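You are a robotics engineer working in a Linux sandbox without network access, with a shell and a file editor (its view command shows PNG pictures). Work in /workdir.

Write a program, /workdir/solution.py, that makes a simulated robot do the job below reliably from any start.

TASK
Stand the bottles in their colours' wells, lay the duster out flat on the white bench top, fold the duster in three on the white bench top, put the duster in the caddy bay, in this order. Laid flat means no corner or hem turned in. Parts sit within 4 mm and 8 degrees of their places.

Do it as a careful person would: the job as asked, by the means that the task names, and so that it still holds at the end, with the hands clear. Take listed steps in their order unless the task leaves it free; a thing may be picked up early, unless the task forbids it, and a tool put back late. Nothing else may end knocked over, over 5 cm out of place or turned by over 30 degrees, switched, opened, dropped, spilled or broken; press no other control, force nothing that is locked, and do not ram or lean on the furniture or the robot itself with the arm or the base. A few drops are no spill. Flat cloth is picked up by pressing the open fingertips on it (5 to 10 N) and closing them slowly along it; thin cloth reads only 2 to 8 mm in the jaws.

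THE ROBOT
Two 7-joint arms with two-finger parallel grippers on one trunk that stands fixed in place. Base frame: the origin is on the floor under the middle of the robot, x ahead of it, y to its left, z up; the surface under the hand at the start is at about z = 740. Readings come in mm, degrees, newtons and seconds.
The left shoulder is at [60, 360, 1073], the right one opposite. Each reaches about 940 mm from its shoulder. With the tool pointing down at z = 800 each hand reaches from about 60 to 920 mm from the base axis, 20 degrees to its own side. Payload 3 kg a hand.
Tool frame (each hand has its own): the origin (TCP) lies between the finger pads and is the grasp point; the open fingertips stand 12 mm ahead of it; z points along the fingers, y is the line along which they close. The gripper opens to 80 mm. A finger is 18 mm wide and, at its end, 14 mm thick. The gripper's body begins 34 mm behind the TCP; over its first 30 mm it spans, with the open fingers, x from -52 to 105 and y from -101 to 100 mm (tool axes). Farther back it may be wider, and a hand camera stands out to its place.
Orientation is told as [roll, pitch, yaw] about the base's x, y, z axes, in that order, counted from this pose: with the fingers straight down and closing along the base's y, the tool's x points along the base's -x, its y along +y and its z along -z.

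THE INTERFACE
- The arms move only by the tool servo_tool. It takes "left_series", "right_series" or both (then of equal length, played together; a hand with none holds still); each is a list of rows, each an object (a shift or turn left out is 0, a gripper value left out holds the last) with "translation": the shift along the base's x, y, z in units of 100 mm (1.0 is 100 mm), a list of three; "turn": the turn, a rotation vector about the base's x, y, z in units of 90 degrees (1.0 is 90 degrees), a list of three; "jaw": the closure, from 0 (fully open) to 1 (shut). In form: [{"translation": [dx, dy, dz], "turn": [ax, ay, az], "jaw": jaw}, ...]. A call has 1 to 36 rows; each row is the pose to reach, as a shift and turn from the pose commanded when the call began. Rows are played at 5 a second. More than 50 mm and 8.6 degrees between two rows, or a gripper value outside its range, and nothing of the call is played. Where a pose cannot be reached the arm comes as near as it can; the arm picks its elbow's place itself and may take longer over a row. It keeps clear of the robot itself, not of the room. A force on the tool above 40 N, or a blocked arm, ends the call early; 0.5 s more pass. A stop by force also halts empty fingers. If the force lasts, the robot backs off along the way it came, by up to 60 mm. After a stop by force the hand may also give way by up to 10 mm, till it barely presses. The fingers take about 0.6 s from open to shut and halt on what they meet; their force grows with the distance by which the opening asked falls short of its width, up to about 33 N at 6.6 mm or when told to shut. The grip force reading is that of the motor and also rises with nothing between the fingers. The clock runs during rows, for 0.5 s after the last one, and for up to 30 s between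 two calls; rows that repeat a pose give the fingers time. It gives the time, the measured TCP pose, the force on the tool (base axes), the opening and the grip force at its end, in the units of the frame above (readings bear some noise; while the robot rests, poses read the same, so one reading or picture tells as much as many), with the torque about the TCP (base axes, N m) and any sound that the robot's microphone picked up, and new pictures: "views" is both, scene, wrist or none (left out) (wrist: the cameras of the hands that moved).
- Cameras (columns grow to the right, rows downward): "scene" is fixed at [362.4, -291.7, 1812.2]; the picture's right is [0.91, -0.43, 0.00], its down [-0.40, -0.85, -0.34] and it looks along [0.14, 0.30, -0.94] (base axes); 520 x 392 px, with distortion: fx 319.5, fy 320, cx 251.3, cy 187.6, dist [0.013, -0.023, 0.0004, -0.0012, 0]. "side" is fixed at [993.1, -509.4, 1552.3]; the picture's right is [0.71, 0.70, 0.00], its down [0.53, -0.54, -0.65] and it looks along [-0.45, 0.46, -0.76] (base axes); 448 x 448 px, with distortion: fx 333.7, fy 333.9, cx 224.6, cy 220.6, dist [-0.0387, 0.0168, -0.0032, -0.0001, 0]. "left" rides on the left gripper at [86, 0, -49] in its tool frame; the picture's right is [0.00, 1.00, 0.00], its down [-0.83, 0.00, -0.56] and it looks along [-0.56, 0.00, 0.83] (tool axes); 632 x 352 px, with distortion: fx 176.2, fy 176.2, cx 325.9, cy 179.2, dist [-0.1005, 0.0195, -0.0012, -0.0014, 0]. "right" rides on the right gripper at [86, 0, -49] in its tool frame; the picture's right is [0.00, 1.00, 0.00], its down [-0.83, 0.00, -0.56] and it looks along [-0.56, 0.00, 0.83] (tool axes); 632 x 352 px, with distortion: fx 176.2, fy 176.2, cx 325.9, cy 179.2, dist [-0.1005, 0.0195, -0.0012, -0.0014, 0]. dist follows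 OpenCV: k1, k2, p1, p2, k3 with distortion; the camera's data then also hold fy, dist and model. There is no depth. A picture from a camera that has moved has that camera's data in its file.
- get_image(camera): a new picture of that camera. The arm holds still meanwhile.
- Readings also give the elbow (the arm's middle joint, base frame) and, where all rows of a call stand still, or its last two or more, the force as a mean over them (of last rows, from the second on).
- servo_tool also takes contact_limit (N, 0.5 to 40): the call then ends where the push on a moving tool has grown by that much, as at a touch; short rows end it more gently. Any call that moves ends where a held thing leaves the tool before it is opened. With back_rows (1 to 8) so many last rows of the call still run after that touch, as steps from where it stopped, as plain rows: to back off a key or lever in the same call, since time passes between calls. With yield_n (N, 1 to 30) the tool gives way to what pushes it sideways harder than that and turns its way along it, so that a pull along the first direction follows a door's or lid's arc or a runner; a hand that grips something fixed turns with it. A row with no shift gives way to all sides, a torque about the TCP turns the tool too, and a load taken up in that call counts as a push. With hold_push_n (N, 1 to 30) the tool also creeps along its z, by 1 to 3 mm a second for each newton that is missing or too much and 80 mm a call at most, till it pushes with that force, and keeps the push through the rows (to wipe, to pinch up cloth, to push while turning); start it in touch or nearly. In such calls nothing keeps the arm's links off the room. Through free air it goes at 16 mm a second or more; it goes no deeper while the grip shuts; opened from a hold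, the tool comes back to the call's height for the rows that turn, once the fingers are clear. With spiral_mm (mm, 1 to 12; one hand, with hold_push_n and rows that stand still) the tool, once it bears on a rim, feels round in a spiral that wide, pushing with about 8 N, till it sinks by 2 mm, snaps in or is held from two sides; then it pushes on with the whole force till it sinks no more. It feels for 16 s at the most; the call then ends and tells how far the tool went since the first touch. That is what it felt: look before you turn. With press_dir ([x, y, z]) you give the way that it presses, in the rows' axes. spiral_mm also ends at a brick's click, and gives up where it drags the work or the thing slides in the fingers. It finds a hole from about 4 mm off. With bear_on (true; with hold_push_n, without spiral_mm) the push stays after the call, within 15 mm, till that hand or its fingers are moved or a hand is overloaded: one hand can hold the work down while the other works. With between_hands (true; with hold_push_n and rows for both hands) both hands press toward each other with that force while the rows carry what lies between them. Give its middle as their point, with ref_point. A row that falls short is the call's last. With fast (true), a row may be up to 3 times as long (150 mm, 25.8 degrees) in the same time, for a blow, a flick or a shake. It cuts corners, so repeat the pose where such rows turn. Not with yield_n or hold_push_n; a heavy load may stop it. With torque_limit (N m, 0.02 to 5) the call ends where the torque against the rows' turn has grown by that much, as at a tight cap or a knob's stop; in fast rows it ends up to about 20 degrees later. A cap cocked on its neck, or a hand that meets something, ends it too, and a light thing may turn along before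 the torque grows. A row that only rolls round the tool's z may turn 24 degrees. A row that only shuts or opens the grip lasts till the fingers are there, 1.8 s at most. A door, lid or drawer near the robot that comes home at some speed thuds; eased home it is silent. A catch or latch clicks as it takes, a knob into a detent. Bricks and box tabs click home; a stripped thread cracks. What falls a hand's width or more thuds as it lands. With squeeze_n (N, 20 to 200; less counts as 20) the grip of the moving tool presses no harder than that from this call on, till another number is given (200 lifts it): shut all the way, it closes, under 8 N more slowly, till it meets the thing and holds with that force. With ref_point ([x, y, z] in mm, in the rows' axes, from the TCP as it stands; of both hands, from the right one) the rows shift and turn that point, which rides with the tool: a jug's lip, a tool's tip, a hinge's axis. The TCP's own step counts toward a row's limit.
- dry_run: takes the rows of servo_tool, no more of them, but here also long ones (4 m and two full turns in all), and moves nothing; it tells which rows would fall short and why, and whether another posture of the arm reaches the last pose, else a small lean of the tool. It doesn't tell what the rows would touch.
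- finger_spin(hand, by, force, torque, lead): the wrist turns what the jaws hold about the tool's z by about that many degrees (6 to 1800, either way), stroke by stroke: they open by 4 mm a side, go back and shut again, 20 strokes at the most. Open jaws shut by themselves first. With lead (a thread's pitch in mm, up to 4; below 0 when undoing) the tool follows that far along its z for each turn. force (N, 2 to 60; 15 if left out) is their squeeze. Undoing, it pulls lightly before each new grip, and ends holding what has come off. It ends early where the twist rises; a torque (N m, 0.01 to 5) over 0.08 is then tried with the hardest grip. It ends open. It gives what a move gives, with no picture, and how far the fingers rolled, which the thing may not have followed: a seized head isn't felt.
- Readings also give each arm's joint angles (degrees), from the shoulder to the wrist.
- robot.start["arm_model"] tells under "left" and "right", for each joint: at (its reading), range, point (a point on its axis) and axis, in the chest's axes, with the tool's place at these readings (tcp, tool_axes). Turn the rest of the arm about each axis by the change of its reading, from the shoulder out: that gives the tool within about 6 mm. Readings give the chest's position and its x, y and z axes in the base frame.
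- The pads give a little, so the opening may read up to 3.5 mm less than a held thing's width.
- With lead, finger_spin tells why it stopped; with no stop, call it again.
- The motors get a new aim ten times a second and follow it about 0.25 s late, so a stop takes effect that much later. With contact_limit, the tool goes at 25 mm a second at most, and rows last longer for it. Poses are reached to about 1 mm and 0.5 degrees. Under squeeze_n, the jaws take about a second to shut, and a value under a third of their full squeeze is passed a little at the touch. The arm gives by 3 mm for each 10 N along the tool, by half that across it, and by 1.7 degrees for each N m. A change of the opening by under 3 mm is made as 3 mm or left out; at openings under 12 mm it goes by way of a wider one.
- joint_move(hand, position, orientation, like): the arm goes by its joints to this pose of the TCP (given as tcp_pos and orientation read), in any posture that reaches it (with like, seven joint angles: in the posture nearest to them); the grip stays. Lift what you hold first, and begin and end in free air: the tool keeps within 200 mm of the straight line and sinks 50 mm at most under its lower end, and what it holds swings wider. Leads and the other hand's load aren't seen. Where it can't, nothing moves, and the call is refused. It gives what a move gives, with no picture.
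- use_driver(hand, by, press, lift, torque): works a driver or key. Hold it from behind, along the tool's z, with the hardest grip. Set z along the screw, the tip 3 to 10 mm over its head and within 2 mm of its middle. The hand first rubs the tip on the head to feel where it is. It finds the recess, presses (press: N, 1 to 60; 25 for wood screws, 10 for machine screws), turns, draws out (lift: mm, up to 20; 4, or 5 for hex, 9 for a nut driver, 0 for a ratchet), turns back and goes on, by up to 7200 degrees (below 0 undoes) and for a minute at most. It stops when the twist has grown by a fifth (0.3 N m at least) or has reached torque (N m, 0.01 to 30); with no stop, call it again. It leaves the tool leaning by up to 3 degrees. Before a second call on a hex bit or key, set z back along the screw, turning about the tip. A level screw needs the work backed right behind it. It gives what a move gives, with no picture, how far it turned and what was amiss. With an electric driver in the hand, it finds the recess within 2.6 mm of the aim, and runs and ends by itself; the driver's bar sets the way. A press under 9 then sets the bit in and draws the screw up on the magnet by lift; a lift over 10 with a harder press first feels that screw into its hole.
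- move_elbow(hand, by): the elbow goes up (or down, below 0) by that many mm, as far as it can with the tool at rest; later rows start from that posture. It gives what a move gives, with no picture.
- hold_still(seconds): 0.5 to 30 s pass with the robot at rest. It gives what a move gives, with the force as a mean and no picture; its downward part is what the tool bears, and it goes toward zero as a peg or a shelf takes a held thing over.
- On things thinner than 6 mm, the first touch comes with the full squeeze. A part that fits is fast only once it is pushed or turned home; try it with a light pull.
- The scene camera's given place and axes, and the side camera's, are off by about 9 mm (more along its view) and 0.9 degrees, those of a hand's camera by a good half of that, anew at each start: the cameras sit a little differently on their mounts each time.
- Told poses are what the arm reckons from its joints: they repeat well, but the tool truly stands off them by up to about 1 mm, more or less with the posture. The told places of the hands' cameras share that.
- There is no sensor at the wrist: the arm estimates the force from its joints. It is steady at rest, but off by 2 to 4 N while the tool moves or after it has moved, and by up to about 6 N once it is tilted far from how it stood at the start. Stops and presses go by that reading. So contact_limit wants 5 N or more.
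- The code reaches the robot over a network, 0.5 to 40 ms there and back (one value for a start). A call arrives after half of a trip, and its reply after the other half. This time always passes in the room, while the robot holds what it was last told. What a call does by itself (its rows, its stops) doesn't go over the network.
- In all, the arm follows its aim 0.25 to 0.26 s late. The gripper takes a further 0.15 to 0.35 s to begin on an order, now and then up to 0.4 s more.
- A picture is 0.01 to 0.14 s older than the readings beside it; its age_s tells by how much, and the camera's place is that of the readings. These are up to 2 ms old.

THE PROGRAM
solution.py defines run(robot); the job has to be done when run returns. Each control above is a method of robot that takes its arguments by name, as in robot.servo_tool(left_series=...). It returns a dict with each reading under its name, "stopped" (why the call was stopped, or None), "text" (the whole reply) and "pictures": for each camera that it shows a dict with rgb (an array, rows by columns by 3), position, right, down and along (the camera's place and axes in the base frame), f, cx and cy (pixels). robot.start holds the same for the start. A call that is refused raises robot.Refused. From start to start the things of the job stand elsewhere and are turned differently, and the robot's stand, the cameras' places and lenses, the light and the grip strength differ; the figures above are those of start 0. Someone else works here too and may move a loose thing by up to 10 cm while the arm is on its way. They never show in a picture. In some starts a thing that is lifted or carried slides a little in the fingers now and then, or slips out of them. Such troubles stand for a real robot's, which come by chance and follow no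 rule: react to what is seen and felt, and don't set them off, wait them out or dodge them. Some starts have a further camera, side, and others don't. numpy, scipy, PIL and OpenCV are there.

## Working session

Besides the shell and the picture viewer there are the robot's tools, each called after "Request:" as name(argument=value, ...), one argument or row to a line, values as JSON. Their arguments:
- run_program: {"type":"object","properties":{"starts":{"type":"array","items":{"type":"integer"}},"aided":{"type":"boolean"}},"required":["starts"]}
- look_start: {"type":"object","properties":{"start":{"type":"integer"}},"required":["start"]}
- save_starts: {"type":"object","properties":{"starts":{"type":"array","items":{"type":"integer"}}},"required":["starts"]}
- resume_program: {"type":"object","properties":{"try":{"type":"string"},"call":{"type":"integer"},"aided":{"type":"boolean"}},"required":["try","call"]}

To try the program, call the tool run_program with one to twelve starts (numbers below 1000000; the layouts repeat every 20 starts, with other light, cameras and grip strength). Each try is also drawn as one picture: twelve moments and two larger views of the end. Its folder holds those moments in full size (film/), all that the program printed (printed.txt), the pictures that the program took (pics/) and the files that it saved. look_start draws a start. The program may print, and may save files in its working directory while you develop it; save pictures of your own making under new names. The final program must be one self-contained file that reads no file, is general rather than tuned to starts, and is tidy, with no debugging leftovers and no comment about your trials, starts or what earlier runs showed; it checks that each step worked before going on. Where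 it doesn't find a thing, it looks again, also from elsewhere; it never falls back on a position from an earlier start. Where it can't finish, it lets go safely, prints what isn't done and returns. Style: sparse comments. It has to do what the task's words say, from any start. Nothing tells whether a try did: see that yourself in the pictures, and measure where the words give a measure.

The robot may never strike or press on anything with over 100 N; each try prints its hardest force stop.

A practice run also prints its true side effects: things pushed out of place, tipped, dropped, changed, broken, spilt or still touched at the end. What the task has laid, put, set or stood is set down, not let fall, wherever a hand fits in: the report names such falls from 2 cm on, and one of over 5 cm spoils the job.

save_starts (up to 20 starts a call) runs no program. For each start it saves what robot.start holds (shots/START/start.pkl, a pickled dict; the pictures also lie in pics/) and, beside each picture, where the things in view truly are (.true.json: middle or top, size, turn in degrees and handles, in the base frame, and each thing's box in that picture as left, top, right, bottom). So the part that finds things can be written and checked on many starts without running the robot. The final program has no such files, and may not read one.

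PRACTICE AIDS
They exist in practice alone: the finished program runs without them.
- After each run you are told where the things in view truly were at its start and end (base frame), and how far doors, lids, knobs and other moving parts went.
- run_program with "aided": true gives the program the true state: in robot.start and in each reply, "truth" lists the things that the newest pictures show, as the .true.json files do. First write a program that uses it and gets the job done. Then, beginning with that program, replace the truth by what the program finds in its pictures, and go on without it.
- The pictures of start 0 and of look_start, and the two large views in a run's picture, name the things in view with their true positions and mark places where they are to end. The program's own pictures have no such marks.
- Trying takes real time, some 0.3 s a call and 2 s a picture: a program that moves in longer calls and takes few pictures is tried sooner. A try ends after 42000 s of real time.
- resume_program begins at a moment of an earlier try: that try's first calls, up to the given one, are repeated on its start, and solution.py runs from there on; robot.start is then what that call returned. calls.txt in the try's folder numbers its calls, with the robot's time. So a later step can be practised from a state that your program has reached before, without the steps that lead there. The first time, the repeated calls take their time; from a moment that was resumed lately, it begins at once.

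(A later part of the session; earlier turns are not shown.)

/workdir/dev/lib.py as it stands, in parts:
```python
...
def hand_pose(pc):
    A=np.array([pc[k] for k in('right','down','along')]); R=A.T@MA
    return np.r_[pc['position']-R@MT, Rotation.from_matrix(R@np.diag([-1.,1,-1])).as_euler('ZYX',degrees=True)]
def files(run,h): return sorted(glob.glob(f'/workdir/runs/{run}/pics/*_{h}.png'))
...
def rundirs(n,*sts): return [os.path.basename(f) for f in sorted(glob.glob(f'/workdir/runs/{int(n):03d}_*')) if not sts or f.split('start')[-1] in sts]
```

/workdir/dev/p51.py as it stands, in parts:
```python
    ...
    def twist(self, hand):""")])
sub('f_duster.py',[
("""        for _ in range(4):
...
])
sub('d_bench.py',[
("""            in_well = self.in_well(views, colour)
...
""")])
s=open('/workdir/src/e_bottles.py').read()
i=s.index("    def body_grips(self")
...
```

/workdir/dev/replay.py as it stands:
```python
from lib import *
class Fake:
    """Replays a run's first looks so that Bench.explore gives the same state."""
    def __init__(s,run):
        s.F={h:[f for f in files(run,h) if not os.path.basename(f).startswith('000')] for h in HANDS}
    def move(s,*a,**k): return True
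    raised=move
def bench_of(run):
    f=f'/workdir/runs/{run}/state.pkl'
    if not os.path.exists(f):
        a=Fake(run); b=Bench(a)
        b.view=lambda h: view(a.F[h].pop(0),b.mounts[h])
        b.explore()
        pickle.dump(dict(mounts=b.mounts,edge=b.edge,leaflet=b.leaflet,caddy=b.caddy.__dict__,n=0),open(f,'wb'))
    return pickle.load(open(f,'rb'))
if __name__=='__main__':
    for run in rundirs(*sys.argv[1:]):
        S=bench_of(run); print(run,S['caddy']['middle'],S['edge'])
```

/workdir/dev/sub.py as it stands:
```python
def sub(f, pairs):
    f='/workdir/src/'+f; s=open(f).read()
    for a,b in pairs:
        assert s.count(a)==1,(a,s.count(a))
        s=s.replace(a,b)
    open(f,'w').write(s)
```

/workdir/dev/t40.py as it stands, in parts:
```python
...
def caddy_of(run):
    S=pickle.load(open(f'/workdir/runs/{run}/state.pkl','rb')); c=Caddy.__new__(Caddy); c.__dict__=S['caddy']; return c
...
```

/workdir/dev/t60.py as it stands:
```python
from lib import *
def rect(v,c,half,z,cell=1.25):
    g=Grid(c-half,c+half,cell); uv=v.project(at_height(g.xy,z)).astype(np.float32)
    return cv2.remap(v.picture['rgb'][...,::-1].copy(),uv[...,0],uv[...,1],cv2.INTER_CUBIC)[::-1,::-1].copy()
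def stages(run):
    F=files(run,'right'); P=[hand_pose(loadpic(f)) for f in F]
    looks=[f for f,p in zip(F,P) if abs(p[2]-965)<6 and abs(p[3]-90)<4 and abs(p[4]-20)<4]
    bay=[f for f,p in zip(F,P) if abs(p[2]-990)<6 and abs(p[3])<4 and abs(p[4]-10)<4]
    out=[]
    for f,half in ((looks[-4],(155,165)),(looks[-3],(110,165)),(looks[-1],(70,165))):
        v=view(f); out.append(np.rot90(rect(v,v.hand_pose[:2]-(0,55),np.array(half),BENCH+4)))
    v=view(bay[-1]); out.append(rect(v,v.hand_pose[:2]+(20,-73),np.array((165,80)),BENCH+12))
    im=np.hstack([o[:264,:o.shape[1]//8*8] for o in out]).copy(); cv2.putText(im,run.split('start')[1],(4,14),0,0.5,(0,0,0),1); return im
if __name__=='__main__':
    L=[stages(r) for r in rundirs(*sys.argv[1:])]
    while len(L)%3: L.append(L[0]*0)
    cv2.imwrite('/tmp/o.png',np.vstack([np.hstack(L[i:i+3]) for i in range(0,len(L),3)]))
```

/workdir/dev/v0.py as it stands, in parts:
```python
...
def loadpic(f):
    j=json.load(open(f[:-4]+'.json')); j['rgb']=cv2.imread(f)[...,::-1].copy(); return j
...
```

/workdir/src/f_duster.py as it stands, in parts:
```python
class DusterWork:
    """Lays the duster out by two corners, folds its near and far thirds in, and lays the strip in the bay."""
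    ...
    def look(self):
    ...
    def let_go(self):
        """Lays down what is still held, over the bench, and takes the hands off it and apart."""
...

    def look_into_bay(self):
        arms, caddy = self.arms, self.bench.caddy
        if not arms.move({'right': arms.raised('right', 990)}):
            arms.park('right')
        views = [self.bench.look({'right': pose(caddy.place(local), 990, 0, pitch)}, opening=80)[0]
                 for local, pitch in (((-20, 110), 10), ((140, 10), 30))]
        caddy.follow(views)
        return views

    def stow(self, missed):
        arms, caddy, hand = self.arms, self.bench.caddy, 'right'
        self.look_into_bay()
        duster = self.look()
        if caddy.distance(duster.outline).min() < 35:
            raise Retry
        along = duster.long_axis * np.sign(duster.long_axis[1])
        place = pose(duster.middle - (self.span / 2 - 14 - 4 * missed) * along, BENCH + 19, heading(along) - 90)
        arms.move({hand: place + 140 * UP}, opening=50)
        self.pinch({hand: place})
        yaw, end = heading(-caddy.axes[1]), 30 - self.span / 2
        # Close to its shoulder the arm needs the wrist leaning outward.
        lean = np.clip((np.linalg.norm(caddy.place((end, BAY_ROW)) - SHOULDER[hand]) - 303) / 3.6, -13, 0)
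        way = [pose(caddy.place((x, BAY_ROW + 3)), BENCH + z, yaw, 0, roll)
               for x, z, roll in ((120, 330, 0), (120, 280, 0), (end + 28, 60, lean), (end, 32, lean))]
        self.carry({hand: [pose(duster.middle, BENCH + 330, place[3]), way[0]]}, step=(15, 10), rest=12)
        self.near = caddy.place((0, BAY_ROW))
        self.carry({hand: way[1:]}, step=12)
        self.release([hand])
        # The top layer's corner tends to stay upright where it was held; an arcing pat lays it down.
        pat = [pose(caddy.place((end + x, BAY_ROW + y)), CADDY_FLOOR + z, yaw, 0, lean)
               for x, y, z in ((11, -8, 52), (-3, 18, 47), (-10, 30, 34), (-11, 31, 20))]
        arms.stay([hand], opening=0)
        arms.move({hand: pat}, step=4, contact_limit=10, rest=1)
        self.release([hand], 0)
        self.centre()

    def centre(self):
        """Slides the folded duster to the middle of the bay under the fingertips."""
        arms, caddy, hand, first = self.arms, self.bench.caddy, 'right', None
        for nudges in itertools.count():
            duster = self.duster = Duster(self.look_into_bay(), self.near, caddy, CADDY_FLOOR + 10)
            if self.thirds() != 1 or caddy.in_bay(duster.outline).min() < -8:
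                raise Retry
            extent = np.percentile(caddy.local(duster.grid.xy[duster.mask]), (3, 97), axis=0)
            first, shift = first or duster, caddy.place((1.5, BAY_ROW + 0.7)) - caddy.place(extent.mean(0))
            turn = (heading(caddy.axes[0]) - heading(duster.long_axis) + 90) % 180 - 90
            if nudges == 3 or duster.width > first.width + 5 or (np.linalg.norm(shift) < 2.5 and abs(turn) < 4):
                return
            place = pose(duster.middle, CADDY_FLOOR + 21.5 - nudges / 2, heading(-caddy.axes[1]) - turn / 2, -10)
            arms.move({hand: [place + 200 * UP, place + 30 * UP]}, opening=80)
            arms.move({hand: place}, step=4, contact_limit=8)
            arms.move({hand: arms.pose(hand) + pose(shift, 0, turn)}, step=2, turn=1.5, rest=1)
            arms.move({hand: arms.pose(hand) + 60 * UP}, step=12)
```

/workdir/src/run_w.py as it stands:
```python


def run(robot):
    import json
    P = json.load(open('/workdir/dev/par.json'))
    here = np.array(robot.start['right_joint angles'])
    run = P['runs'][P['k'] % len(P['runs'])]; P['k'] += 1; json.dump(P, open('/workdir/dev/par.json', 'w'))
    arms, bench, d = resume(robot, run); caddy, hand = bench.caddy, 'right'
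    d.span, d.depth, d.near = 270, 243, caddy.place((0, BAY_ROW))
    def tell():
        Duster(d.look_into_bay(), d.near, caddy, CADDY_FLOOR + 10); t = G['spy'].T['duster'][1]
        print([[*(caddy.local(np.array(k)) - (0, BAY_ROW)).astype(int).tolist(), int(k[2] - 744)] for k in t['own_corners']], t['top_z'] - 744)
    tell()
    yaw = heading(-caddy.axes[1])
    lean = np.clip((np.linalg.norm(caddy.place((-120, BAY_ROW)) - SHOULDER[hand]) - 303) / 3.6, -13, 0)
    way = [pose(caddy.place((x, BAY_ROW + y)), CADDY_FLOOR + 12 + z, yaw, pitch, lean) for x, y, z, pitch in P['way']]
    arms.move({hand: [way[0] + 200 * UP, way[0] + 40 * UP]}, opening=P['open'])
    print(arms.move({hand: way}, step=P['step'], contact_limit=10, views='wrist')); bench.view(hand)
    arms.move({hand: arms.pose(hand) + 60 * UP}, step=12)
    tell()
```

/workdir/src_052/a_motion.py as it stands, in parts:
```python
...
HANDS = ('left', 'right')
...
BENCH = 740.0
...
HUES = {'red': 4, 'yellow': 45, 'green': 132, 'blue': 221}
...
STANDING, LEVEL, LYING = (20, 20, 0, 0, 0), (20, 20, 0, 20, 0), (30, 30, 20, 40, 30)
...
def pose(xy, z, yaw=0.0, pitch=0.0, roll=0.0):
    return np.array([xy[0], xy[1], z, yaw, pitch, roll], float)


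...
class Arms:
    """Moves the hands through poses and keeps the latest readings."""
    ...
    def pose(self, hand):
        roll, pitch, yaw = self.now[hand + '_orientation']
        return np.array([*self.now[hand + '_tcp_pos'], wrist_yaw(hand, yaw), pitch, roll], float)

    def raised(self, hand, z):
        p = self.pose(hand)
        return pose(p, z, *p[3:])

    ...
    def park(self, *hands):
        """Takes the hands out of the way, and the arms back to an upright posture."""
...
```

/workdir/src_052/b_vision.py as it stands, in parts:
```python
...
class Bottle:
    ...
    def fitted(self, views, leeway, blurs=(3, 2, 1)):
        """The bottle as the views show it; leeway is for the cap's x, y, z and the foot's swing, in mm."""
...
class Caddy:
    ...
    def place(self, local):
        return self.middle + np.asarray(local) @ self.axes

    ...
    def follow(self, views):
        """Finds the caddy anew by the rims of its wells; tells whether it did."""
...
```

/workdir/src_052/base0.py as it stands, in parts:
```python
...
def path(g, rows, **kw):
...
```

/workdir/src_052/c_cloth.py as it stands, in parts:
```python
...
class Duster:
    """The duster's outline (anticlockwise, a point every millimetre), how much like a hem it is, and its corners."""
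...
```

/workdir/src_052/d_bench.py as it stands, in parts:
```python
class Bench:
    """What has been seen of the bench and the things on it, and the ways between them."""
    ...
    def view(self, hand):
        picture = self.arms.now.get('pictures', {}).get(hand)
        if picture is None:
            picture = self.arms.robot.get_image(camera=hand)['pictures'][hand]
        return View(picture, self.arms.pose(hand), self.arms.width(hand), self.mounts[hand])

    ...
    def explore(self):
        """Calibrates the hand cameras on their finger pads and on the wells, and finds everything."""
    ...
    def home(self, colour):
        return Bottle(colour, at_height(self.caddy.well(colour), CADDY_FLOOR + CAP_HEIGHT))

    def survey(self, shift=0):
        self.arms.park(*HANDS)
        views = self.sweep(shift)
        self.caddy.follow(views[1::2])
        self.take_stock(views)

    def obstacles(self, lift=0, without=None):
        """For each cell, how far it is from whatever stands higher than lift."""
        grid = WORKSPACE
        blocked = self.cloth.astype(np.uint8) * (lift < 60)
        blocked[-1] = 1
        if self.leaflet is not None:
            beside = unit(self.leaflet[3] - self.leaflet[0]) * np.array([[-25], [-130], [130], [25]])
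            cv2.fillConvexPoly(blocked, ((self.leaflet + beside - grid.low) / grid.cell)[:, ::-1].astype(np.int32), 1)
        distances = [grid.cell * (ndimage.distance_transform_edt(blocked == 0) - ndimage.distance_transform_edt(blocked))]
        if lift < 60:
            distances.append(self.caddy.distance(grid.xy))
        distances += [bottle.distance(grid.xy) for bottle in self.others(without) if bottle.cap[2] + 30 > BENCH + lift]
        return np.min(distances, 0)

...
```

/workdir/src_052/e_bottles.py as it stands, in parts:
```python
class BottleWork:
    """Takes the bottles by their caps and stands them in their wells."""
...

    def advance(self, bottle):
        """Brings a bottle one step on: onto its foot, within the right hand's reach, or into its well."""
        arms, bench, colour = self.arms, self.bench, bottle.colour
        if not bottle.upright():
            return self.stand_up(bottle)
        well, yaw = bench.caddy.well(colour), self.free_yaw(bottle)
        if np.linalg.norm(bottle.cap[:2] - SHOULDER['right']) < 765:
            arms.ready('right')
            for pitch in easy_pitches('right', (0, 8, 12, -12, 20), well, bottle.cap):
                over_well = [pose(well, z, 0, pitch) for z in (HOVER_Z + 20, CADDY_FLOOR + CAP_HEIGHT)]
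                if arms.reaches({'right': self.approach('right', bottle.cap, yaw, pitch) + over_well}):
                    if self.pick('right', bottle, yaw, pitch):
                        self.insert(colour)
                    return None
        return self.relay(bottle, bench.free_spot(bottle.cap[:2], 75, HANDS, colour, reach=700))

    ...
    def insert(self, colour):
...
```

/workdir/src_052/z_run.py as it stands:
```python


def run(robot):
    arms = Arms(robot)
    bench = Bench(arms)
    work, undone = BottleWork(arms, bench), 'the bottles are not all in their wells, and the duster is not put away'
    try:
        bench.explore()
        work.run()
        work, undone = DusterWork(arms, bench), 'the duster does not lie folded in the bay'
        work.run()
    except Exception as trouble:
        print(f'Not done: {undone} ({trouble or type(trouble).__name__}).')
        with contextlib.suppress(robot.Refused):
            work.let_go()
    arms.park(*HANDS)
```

```bash
cd /workdir && python - <<'E'
import sys
sys.path.insert(0,'dev')
from sub import sub
sub('f_duster.py',[
("""    def look_into_bay(self):
        arms, caddy = self.arms, self.bench.caddy
        if not arms.move({'right': arms.raised('right', 990)}):
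            arms.park('right')
        views = [self.bench.look({'right': pose(caddy.place(local), 990, 0, pitch)}, opening=80)[0]
                 for local, pitch in (((-20, 110), 10), ((140, 10), 30))]
        caddy.follow(views)
        return views

""",""),
("        self.look_into_bay()\n","        self.bench.look_into_caddy()\n"),
("Duster(self.look_into_bay(),","Duster(self.bench.look_into_caddy(),"),
("        # The top layer's corner tends to stay upright where it was held; an arcing pat lays it down.\n","        # An arcing pat lays down the top layer's corner at the end that was held.\n"),
])
sub('d_bench.py',[
("""    def obstacles(self, lift=0""","""    def look_into_caddy(self):
        arms, caddy = self.arms, self.caddy
        if not arms.move({'right': arms.raised('right', 990)}):
            arms.park('right')
        views = [self.look({'right': pose(caddy.place(local), 990, 0, pitch)}, opening=80)[0]
                 for local, pitch in (((-20, 110), 10), ((140, 10), 30))]
        caddy.follow(views)
        return views

    def obstacles(self, lift=0"""),
])
sub('e_bottles.py',[
("""    def advance(self, bottle):""","""    def confirm(self):
        \"\"\"Looks whether the bottles still stand in their wells, and puts back those that don't.\"\"\"
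        views = self.bench.look_into_caddy()
        if any(self.bench.home(colour).fitted(views, STANDING).quality < 0.42 for colour in HUES):
            self.bench.survey()
            self.run()

    def advance(self, bottle):"""),
])
open('src/z_run.py','w').write('''

def run(robot):
    arms = Arms(robot)
    bench = Bench(arms)
    bottles, duster = BottleWork(arms, bench), DusterWork(arms, bench)
    work, undone = bottles, 'the bottles are not all in their wells, and the duster is not put away'
    try:
        bench.explore()
        bottles.run()
        work, undone = duster, 'the duster does not lie folded in the bay'
        duster.run()
        work, undone = bottles, 'a bottle has left its well'
        bottles.confirm()
    except Exception as trouble:
        print(f'Not done: {undone} ({str(trouble) or type(trouble).__name__}).')
        with contextlib.suppress(robot.Refused):
            work.let_go()
    arms.park(*HANDS)
''')
E
./build.sh; cd dev; cat > t69.py <<'E'
from lib import *
from t40 import caddy_of
from replay import bench_of
for run in rundirs(59):
    S=bench_of(run); F=[f for f in files(run,'right') if not os.path.basename(f).startswith('000')]
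    b=Bench(None); b.caddy=caddy_of(run)
    print(run[-3:],[[round(float(b.home(c).fitted([view(F[k],S['mounts']['right']) for k in ks],STANDING).quality),2) for c in HUES] for ks in ((0,3),(1,3))])
E
python t69.py
```

```text
1648 solution.py
152 [[0.38, 0.43, 0.32, 0.22], [0.2, 0.16, 0.12, 0.17]]
153 [[0.44, 0.22, 0.06, 0.43], [0.19, 0.15, 0.03, 0.18]]
154 [[0.25, 0.15, 0.1, -0.03], [0.21, 0.12, 0.26, 0.04]]
155 [[0.28, 0.19, 0.26, 0.11], [0.02, 0.17, 0.15, 0.05]]
156 [[0.42, 0.46, 0.14, 0.22], [0.18, 0.19, 0.14, 0.21]]
157 [[0.23, 0.3, 0.11, 0.11], [0.02, 0.1, 0.21, 0.09]]
158 [[0.43, 0.2, 0.1, 0.41], [0.17, 0.12, 0.02, 0.16]]
159 [[0.47, 0.34, 0.04, 0.31], [0.2, 0.16, 0.06, 0.21]]
162 [[0.27, 0.19, -0.0, 0.21], [0.19, 0.23, 0.11, -0.01]]
163 [[0.42, 0.22, 0.08, 0.42], [0.18, 0.18, 0.02, 0.16]]
171 [[0.16, 0.18, 0.0, 0.19], [0.19, 0.32, 0.17, 0.17]]
178 [[0.41, 0.17, 0.08, 0.42], [0.18, 0.11, 0.06, 0.18]]
```

```bash
cd /workdir && python - <<'E'
import sys
sys.path.insert(0,'dev')
from sub import sub
sub('e_bottles.py',[
("""        views = self.bench.look_into_caddy()
        if any(self.bench.home(colour).fitted(views, STANDING).quality < 0.42 for colour in HUES):
            self.bench.survey()
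""","""        bench, views = self.bench, self.bench.look_into_caddy()
        for colour in HUES:
            seen = bench.home(colour).fitted(views, STANDING)
            bench.bottles[colour] = seen if seen.quality > 0.48 else None
        if not all(map(self.seated, HUES)):
            bench.survey()
"""),
])
E
./build.sh; sed -i 's/look_into_bay/bench.look_into_caddy/' src/run_w.py
```

```text
1651 solution.py
```

Request:
run_program(
  starts=[200,201,202,203,204,205,206,207,208,209,210,211],
)

```text
start 200: the program ran to its end; ended at 740 s after 303 calls; force stops 0; side effects: none; picture: runs/060_start200/film.png
truly, at the start (base frame, mm): glass cleaner bottle middle [425.0, 234.0, 818.0], turned 104.0 degrees; bath cleaner bottle middle [735.0, 175.0, 818.0], turned -12.0 degrees; wood polish bottle middle [765.0, 369.0, 818.0], turned 138.0 degrees; air freshener bottle middle [607.0, 210.0, 818.0], turned 55.0 degrees; duster middle [498.0, 61.0, 756.0], its own corners [[530.0, 73.0, 742.0], [598.0, -12.0, 742.0], [473.0, -46.0, 751.0], [394.0, 107.0, 746.0]], 44% lying open; white bench top top [745.0, -100.0, 740.0], turned -90.0 degrees; caddy bay top [575.0, -363.0, 744.0], turned -90.0 degrees; caddy middle [575.0, -400.0, 767.0], turned -90.0 degrees; caddy leaflet middle [902.0, 17.0, 873.0], turned -85.0 degrees
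truly, at the end (base frame, mm): glass cleaner bottle middle [691.0, -473.0, 822.0], turned 104.0 degrees; bath cleaner bottle middle [614.0, -472.0, 822.0], turned -31.0 degrees; wood polish bottle middle [538.0, -472.0, 822.0], turned 140.0 degrees; air freshener bottle middle [459.0, -473.0, 822.0], turned 56.0 degrees; duster middle [578.0, -362.0, 751.0], its own corners [[711.0, -325.0, 759.0], [709.0, -389.0, 758.0], [446.0, -390.0, 758.0], [451.0, -318.0, 758.0]], 37% lying open; white bench top top [745.0, -100.0, 740.0], turned -90.0 degrees; caddy bay top [575.0, -363.0, 744.0], turned -90.0 degrees; caddy middle [575.0, -400.0, 767.0], turned -90.0 degrees

start 201: the program ran to its end; ended at 717 s after 288 calls; force stops 0; side effects: none; picture: runs/060_start201/film.png
truly, at the start (base frame, mm): glass cleaner bottle middle [575.0, 196.0, 818.0], turned 151.0 degrees; bath cleaner bottle middle [477.0, 352.0, 818.0], turned 158.0 degrees; wood polish bottle middle [572.0, 358.0, 818.0], turned 162.0 degrees; air freshener bottle middle [667.0, 337.0, 818.0], turned 178.0 degrees; duster middle [403.0, 171.0, 755.0], its own corners [[428.0, 177.0, 742.0], [496.0, 93.0, 742.0], [377.0, 67.0, 742.0], [307.0, 194.0, 745.0]], 44% lying open; white bench top top [645.0, 0.0, 740.0], turned -90.0 degrees; caddy bay top [475.0, -263.0, 744.0], turned -90.0 degrees; caddy middle [475.0, -300.0, 767.0], turned -90.0 degrees; caddy leaflet middle [865.0, 61.0, 873.0], turned -100.0 degrees
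truly, at the end (base frame, mm): glass cleaner bottle middle [590.0, -374.0, 822.0], turned 153.0 degrees; bath cleaner bottle middle [512.0, -373.0, 822.0], turned 153.0 degrees; wood polish bottle middle [437.0, -375.0, 822.0], turned 162.0 degrees; air freshener bottle middle [358.0, -375.0, 822.0], turned 177.0 degrees; duster middle [476.0, -263.0, 751.0], its own corners [[613.0, -288.0, 758.0], [604.0, -233.0, 773.0], [344.0, -228.0, 771.0], [353.0, -280.0, 761.0]], 34% lying open; white bench top top [645.0, 0.0, 740.0], turned -90.0 degrees; caddy bay top [475.0, -263.0, 744.0], turned -90.0 degrees; caddy middle [475.0, -300.0, 767.0], turned -90.0 degrees

start 202: the program ran to its end; ended at 493 s after 202 calls; force stops 0; side effects: none; picture: runs/060_start202/film.png
truly, at the start (base frame, mm): glass cleaner bottle middle [462.0, 288.0, 818.0], turned -7.0 degrees; bath cleaner bottle middle [542.0, 171.0, 818.0], turned -104.0 degrees; wood polish bottle middle [417.0, 384.0, 818.0], turned 104.0 degrees; air freshener bottle middle [557.0, 301.0, 818.0], turned -166.0 degrees; duster middle [400.0, 155.0, 755.0], its own corners [[434.0, 161.0, 742.0], [492.0, 68.0, 742.0], [352.0, 41.0, 750.0], [299.0, 214.0, 749.0]], 48% lying open; white bench top top [595.0, -50.0, 740.0], turned -90.0 degrees; caddy bay top [425.0, -313.0, 744.0], turned -90.0 degrees; caddy leaflet middle [729.0, 11.0, 873.0], turned -87.0 degrees; caddy middle [425.0, -350.0, 767.0], turned -90.0 degrees
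truly, at the end (base frame, mm): glass cleaner bottle middle [541.0, -424.0, 822.0], turned -7.0 degrees; bath cleaner bottle middle [464.0, -423.0, 822.0], turned -105.0 degrees; wood polish bottle middle [387.0, -422.0, 822.0], turned 104.0 degrees; air freshener bottle middle [308.0, -424.0, 822.0], turned -165.0 degrees; duster middle [424.0, -310.0, 753.0], its own corners [[558.0, -276.0, 760.0], [555.0, -331.0, 757.0], [296.0, -334.0, 767.0], [299.0, -270.0, 763.0]], 35% lying open; white bench top top [595.0, -50.0, 740.0], turned -90.0 degrees; caddy bay top [425.0, -313.0, 744.0], turned -90.0 degrees; caddy middle [425.0, -350.0, 767.0], turned -90.0 degrees

start 203: the program ran to its end; ended at 540 s after 222 calls; force stops 0; side effects: none; picture: runs/060_start203/film.png
truly, at the start (base frame, mm): glass cleaner bottle middle [556.0, 366.0, 818.0], turned 119.0 degrees; bath cleaner bottle middle [463.0, 292.0, 818.0], turned 82.0 degrees; wood polish bottle middle [276.0, 349.0, 818.0], turned 154.0 degrees; air freshener bottle middle [640.0, 155.0, 818.0], turned -7.0 degrees; duster middle [385.0, 106.0, 755.0], its own corners [[400.0, 152.0, 742.0], [493.0, 65.0, 742.0], [396.0, -5.0, 759.0], [280.0, 101.0, 750.0]], 41% lying open; white bench top top [595.0, -100.0, 740.0], turned -90.0 degrees; caddy bay top [425.0, -363.0, 744.0], turned -90.0 degrees; caddy leaflet middle [768.0, -122.0, 873.0], turned -101.0 degrees
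truly, at the end (base frame, mm): glass cleaner bottle middle [541.0, -474.0, 822.0], turned 117.0 degrees; bath cleaner bottle middle [464.0, -473.0, 822.0], turned 81.0 degrees; wood polish bottle middle [386.0, -472.0, 822.0], turned 153.0 degrees; air freshener bottle middle [308.0, -474.0, 822.0], turned -8.0 degrees; duster middle [423.0, -364.0, 752.0], its own corners [[565.0, -342.0, 762.0], [549.0, -384.0, 764.0], [294.0, -390.0, 753.0], [304.0, -315.0, 756.0]], 36% lying open; white bench top top [595.0, -100.0, 740.0], turned -90.0 degrees; caddy bay top [425.0, -363.0, 744.0], turned -90.0 degrees; caddy middle [425.0, -400.0, 767.0], turned -90.0 degrees

start 204: the program ran to its end; ended at 1093 s after 443 calls; force stops 0; side effects: none; picture: runs/060_start204/film.png
truly, at the start (base frame, mm): glass cleaner bottle middle [560.0, 253.0, 818.0], turned 144.0 degrees; bath cleaner bottle middle [679.0, 150.0, 818.0], turned -29.0 degrees; wood polish bottle middle [772.0, 218.0, 818.0], turned 73.0 degrees; air freshener bottle middle [655.0, 430.0, 818.0], turned 36.0 degrees; duster middle [534.0, 66.0, 754.0], its own corners [[572.0, 70.0, 742.0], [622.0, -21.0, 742.0], [483.0, -46.0, 744.0], [437.0, 151.0, 742.0]], 49% lying open; white bench top top [745.0, -100.0, 740.0], turned -90.0 degrees; caddy bay top [575.0, -363.0, 744.0], turned -90.0 degrees; caddy middle [575.0, -400.0, 767.0], turned -90.0 degrees
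truly, at the end (base frame, mm): glass cleaner bottle middle [691.0, -474.0, 822.0], turned 144.0 degrees; bath cleaner bottle middle [613.0, -473.0, 822.0], turned -27.0 degrees; wood polish bottle middle [537.0, -473.0, 822.0], turned 73.0 degrees; air freshener bottle middle [458.0, -474.0, 822.0], turned 36.0 degrees; duster middle [574.0, -368.0, 755.0], its own corners [[448.0, -322.0, 757.0], [450.0, -388.0, 756.0], [698.0, -374.0, 757.0], [703.0, -329.0, 760.0]], 34% lying open; white bench top top [745.0, -100.0, 740.0], turned -90.0 degrees; caddy bay top [575.0, -362.0, 744.0], turned -90.0 degrees; caddy middle [575.0, -400.0, 767.0], turned -90.0 degrees

start 205: the program ran to its end; ended at 637 s after 273 calls; force stops 0; side effects: none; picture: runs/060_start205/film.png
truly, at the start (base frame, mm): glass cleaner bottle middle [846.0, 174.0, 818.0], turned 12.0 degrees; bath cleaner bottle middle [736.0, 193.0, 818.0], turned -5.0 degrees; wood polish bottle middle [820.0, 306.0, 818.0], turned 50.0 degrees; air freshener bottle middle [554.0, 375.0, 818.0], turned 136.0 degrees; duster middle [498.0, 157.0, 755.0], its own corners [[524.0, 152.0, 742.0], [591.0, 76.0, 742.0], [441.0, 40.0, 742.0], [390.0, 212.0, 748.0]], 46% lying open; white bench top top [745.0, -50.0, 740.0], turned -90.0 degrees; caddy bay top [575.0, -313.0, 744.0], turned -90.0 degrees; caddy middle [575.0, -350.0, 767.0], turned -90.0 degrees; address label middle [535.0, 925.0, 815.0], turned -90.0 degrees; caddy leaflet middle [982.0, -138.0, 873.0], turned -84.0 degrees; label feeder middle [561.0, 925.0, 777.0], turned -90.0 degrees
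truly, at the end (base frame, mm): glass cleaner bottle middle [690.0, -424.0, 822.0], turned 14.0 degrees; bath cleaner bottle middle [613.0, -424.0, 822.0], turned -5.0 degrees; wood polish bottle middle [536.0, -423.0, 822.0], turned 51.0 degrees; air freshener bottle middle [458.0, -424.0, 822.0], turned 137.0 degrees; duster middle [575.0, -314.0, 752.0], its own corners [[448.0, -327.0, 751.0], [458.0, -263.0, 769.0], [718.0, -300.0, 761.0], [699.0, -341.0, 762.0]], 35% lying open; white bench top top [745.0, -50.0, 740.0], turned -90.0 degrees; caddy bay top [575.0, -313.0, 744.0], turned -90.0 degrees; caddy middle [575.0, -350.0, 767.0], turned -90.0 degrees

start 206: the program ran to its end; ended at 488 s after 204 calls; force stops 0; side effects: none; picture: runs/060_start206/film.png
truly, at the start (base frame, mm): glass cleaner bottle middle [374.0, 302.0, 818.0], turned -76.0 degrees; bath cleaner bottle middle [570.0, 158.0, 818.0], turned -136.0 degrees; wood polish bottle middle [755.0, 327.0, 818.0], turned -61.0 degrees; air freshener bottle middle [491.0, 305.0, 818.0], turned -178.0 degrees; duster middle [395.0, 160.0, 757.0], its own corners [[417.0, 168.0, 742.0], [485.0, 80.0, 742.0], [358.0, 66.0, 743.0], [295.0, 215.0, 748.0]], 43% lying open; white bench top top [645.0, -50.0, 740.0], turned -90.0 degrees; caddy bay top [475.0, -313.0, 744.0], turned -90.0 degrees; caddy middle [475.0, -350.0, 767.0], turned -90.0 degrees; caddy leaflet middle [871.0, 15.0, 873.0], turned -84.0 degrees
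truly, at the end (base frame, mm): glass cleaner bottle middle [590.0, -423.0, 822.0], turned -78.0 degrees; bath cleaner bottle middle [512.0, -423.0, 822.0], turned -135.0 degrees; wood polish bottle middle [436.0, -423.0, 822.0], turned -63.0 degrees; air freshener bottle middle [358.0, -425.0, 822.0], turned -173.0 degrees; duster middle [475.0, -311.0, 751.0], its own corners [[339.0, -334.0, 765.0], [355.0, -261.0, 757.0], [612.0, -268.0, 763.0], [600.0, -329.0, 757.0]], 39% lying open; white bench top top [645.0, -50.0, 740.0], turned -90.0 degrees; caddy bay top [475.0, -313.0, 744.0], turned -90.0 degrees; caddy middle [475.0, -350.0, 767.0], turned -90.0 degrees

start 207: the program ran to its end; ended at 657 s after 279 calls; force stops 0; side effects: none; picture: runs/060_start207/film.png
truly, at the start (base frame, mm): glass cleaner bottle middle [438.0, 410.0, 818.0], turned -13.0 degrees; bath cleaner bottle middle [643.0, 189.0, 818.0], turned -6.0 degrees; wood polish bottle middle [559.0, 279.0, 818.0], turned 169.0 degrees; air freshener bottle middle [523.0, 370.0, 818.0], turned 148.0 degrees; duster middle [409.0, 160.0, 755.0], its own corners [[436.0, 164.0, 742.0], [506.0, 81.0, 742.0], [346.0, 51.0, 742.0], [302.0, 247.0, 742.0]], 49% lying open; white bench top top [645.0, 0.0, 740.0], turned -90.0 degrees; caddy bay top [475.0, -263.0, 744.0], turned -90.0 degrees; caddy leaflet middle [847.0, 65.0, 873.0], turned -102.0 degrees; caddy middle [475.0, -300.0, 767.0], turned -90.0 degrees
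truly, at the end (base frame, mm): glass cleaner bottle middle [591.0, -373.0, 822.0], turned -9.0 degrees; bath cleaner bottle middle [514.0, -373.0, 822.0], turned -9.0 degrees; wood polish bottle middle [438.0, -374.0, 822.0], turned 171.0 degrees; air freshener bottle middle [359.0, -373.0, 822.0], turned -99.0 degrees; duster middle [473.0, -263.0, 752.0], its own corners [[608.0, -229.0, 766.0], [603.0, -288.0, 757.0], [348.0, -280.0, 752.0], [351.0, -215.0, 765.0]], 36% lying open; white bench top top [645.0, 0.0, 740.0], turned -90.0 degrees; caddy bay top [475.0, -263.0, 744.0], turned -90.0 degrees; caddy middle [475.0, -300.0, 767.0], turned -90.0 degrees

start 208: the program ran to its end; ended at 1005 s after 405 calls; force stops 0; side effects: none; picture: runs/060_start208/film.png
truly, at the start (base frame, mm): glass cleaner bottle middle [546.0, 293.0, 818.0], turned -12.0 degrees; bath cleaner bottle middle [801.0, 349.0, 818.0], turned -156.0 degrees; wood polish bottle middle [567.0, 383.0, 818.0], turned 20.0 degrees; air freshener bottle middle [678.0, 252.0, 818.0], turned 51.0 degrees; duster middle [573.0, 108.0, 755.0], its own corners [[589.0, 142.0, 742.0], [671.0, 48.0, 742.0], [567.0, -18.0, 742.0], [459.0, 121.0, 748.0]], 44% lying open; white bench top top [795.0, -100.0, 740.0], turned -90.0 degrees; caddy bay top [625.0, -363.0, 744.0], turned -90.0 degrees; address label middle [585.0, 875.0, 815.0], turned -90.0 degrees; caddy middle [625.0, -400.0, 767.0], turned -90.0 degrees; label feeder middle [611.0, 875.0, 777.0], turned -90.0 degrees
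truly, at the end (base frame, mm): glass cleaner bottle middle [742.0, -474.0, 822.0], turned -13.0 degrees; bath cleaner bottle middle [664.0, -473.0, 822.0], turned -155.0 degrees; wood polish bottle middle [587.0, -473.0, 822.0], turned 20.0 degrees; air freshener bottle middle [509.0, -473.0, 822.0], turned 51.0 degrees; duster middle [621.0, -364.0, 752.0], its own corners [[756.0, -342.0, 753.0], [528.0, -306.0, 762.0], [505.0, -389.0, 764.0], [735.0, -384.0, 754.0]], 34% lying open; white bench top top [795.0, -100.0, 740.0], turned -90.0 degrees; caddy bay top [625.0, -363.0, 744.0], turned -90.0 degrees; caddy middle [625.0, -400.0, 767.0], turned -90.0 degrees

start 209: the program ran to its end; ended at 489 s after 194 calls; force stops 0; side effects: none; picture: runs/060_start209/film.png
truly, at the start (base frame, mm): glass cleaner bottle middle [586.0, -53.0, 818.0], turned -8.0 degrees; bath cleaner bottle middle [655.0, 85.0, 818.0], turned -100.0 degrees; wood polish bottle middle [423.0, 304.0, 818.0], turned 22.0 degrees; air freshener bottle middle [597.0, 226.0, 818.0], turned -107.0 degrees; duster middle [386.0, 21.0, 756.0], its own corners [[416.0, 23.0, 745.0], [482.0, -56.0, 742.0], [348.0, -88.0, 742.0], [286.0, 74.0, 748.0]], 45% lying open; white bench top top [645.0, -150.0, 740.0], turned -90.0 degrees; caddy bay top [475.0, -413.0, 744.0], turned -90.0 degrees; caddy middle [475.0, -450.0, 767.0], turned -90.0 degrees; caddy leaflet middle [846.0, -229.0, 873.0], turned -90.0 degrees
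truly, at the end (base frame, mm): glass cleaner bottle middle [590.0, -524.0, 822.0], turned -9.0 degrees; bath cleaner bottle middle [514.0, -523.0, 822.0], turned -99.0 degrees; wood polish bottle middle [437.0, -523.0, 822.0], turned 25.0 degrees; air freshener bottle middle [358.0, -524.0, 822.0], turned -106.0 degrees; duster middle [474.0, -414.0, 752.0], its own corners [[608.0, -375.0, 767.0], [608.0, -443.0, 754.0], [347.0, -430.0, 760.0], [346.0, -373.0, 759.0]], 36% lying open; white bench top top [645.0, -150.0, 740.0], turned -90.0 degrees; caddy bay top [475.0, -413.0, 744.0], turned -90.0 degrees; caddy middle [475.0, -450.0, 767.0], turned -90.0 degrees

start 210: the program ran to its end; ended at 876 s after 345 calls; force stops 0; side effects: none; picture: runs/060_start210/film.png
truly, at the start (base frame, mm): glass cleaner bottle middle [549.0, 233.0, 818.0], turned -3.0 degrees; bath cleaner bottle middle [698.0, -36.0, 818.0], turned 138.0 degrees; wood polish bottle middle [590.0, 145.0, 818.0], turned -68.0 degrees; air freshener bottle middle [676.0, 134.0, 818.0], turned -109.0 degrees; duster middle [468.0, 105.0, 755.0], its own corners [[498.0, 113.0, 742.0], [571.0, 31.0, 742.0], [429.0, -8.0, 742.0], [361.0, 152.0, 747.0]], 46% lying open; white bench top top [695.0, -150.0, 740.0], turned -90.0 degrees; caddy bay top [525.0, -413.0, 744.0], turned -90.0 degrees; caddy middle [525.0, -450.0, 767.0], turned -90.0 degrees; caddy leaflet middle [924.0, -96.0, 873.0], turned -95.0 degrees
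truly, at the end (base frame, mm): glass cleaner bottle middle [640.0, -523.0, 822.0], turned -8.0 degrees; bath cleaner bottle middle [563.0, -522.0, 822.0], turned 138.0 degrees; wood polish bottle middle [487.0, -523.0, 822.0], turned -66.0 degrees; air freshener bottle middle [409.0, -524.0, 822.0], turned -108.0 degrees; duster middle [524.0, -413.0, 752.0], its own corners [[654.0, -440.0, 754.0], [664.0, -398.0, 765.0], [421.0, -361.0, 755.0], [399.0, -425.0, 752.0]], 35% lying open; white bench top top [695.0, -150.0, 740.0], turned -90.0 degrees; caddy bay top [525.0, -413.0, 744.0], turned -90.0 degrees; caddy middle [525.0, -450.0, 767.0], turned -90.0 degrees

start 211: the program ran to its end; ended at 687 s after 280 calls; force stops 0; side effects: none; picture: runs/060_start211/film.png
truly, at the start (base frame, mm): glass cleaner bottle middle [327.0, 363.0, 818.0], turned -76.0 degrees; bath cleaner bottle middle [502.0, 230.0, 818.0], turned 71.0 degrees; wood polish bottle middle [531.0, 332.0, 818.0], turned -161.0 degrees; air freshener bottle middle [447.0, 352.0, 818.0], turned -42.0 degrees; duster middle [334.0, 175.0, 754.0], its own corners [[362.0, 176.0, 742.0], [434.0, 99.0, 742.0], [267.0, 57.0, 742.0], [236.0, 226.0, 749.0]], 48% lying open; white bench top top [595.0, 0.0, 740.0], turned -90.0 degrees; caddy bay top [425.0, -263.0, 744.0], turned -90.0 degrees; caddy leaflet middle [757.0, -30.0, 873.0], turned -102.0 degrees; caddy middle [425.0, -300.0, 767.0], turned -90.0 degrees
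truly, at the end (base frame, mm): glass cleaner bottle middle [541.0, -374.0, 822.0], turned -81.0 degrees; bath cleaner bottle middle [463.0, -374.0, 822.0], turned 71.0 degrees; wood polish bottle middle [387.0, -374.0, 822.0], turned -160.0 degrees; air freshener bottle middle [309.0, -375.0, 822.0], turned -43.0 degrees; duster middle [421.0, -271.0, 755.0], its own corners [[523.0, -299.0, 754.0], [319.0, -288.0, 757.0], [310.0, -227.0, 754.0], [544.0, -242.0, 747.0]], 32% lying open; white bench top top [595.0, 0.0, 740.0], turned -90.0 degrees; caddy bay top [425.0, -263.0, 744.0], turned -90.0 degrees; caddy middle [425.0, -300.0, 767.0], turned -90.0 degrees
```

```bash
cd /workdir/dev && cat ../runs/060_*/printed.txt; python t60.py 60; cat > t70.py <<'E'
from t60 import *
rows=[]
for run in rundirs(*sys.argv[1:]):
    F=files(run,'right'); P=[hand_pose(loadpic(f)) for f in F]; L=[]
    for f,p in zip(F,P):
        if abs(p[2]-965)<6 and abs(p[3]-90)<4 and abs(p[4]-20)<4: im=rect(view(f),p[:2]-(0,55),165,BENCH+4,3.0)
        elif abs(p[2]-990)<6 and abs(p[3])<4 and abs(p[4]-10)<4: im=rect(view(f),p[:2]+(20,-73),165,BENCH+12,3.0)
        else: continue
        im=im[:110,:110].copy(); cv2.putText(im,os.path.basename(f)[:3] if L else run[-3:],(2,10),0,0.35,(255,0,0),1); L.append(im)
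    while len(L)%18: L.append(L[0]*0)
    rows+=[np.hstack(L[i:i+18]) for i in range(0,len(L),18)]
cv2.imwrite('/tmp/o2.png',np.vstack(rows))
E
python t70.py 60 200 201 204 205 207 208 210 211
```

```text
(no output)
```

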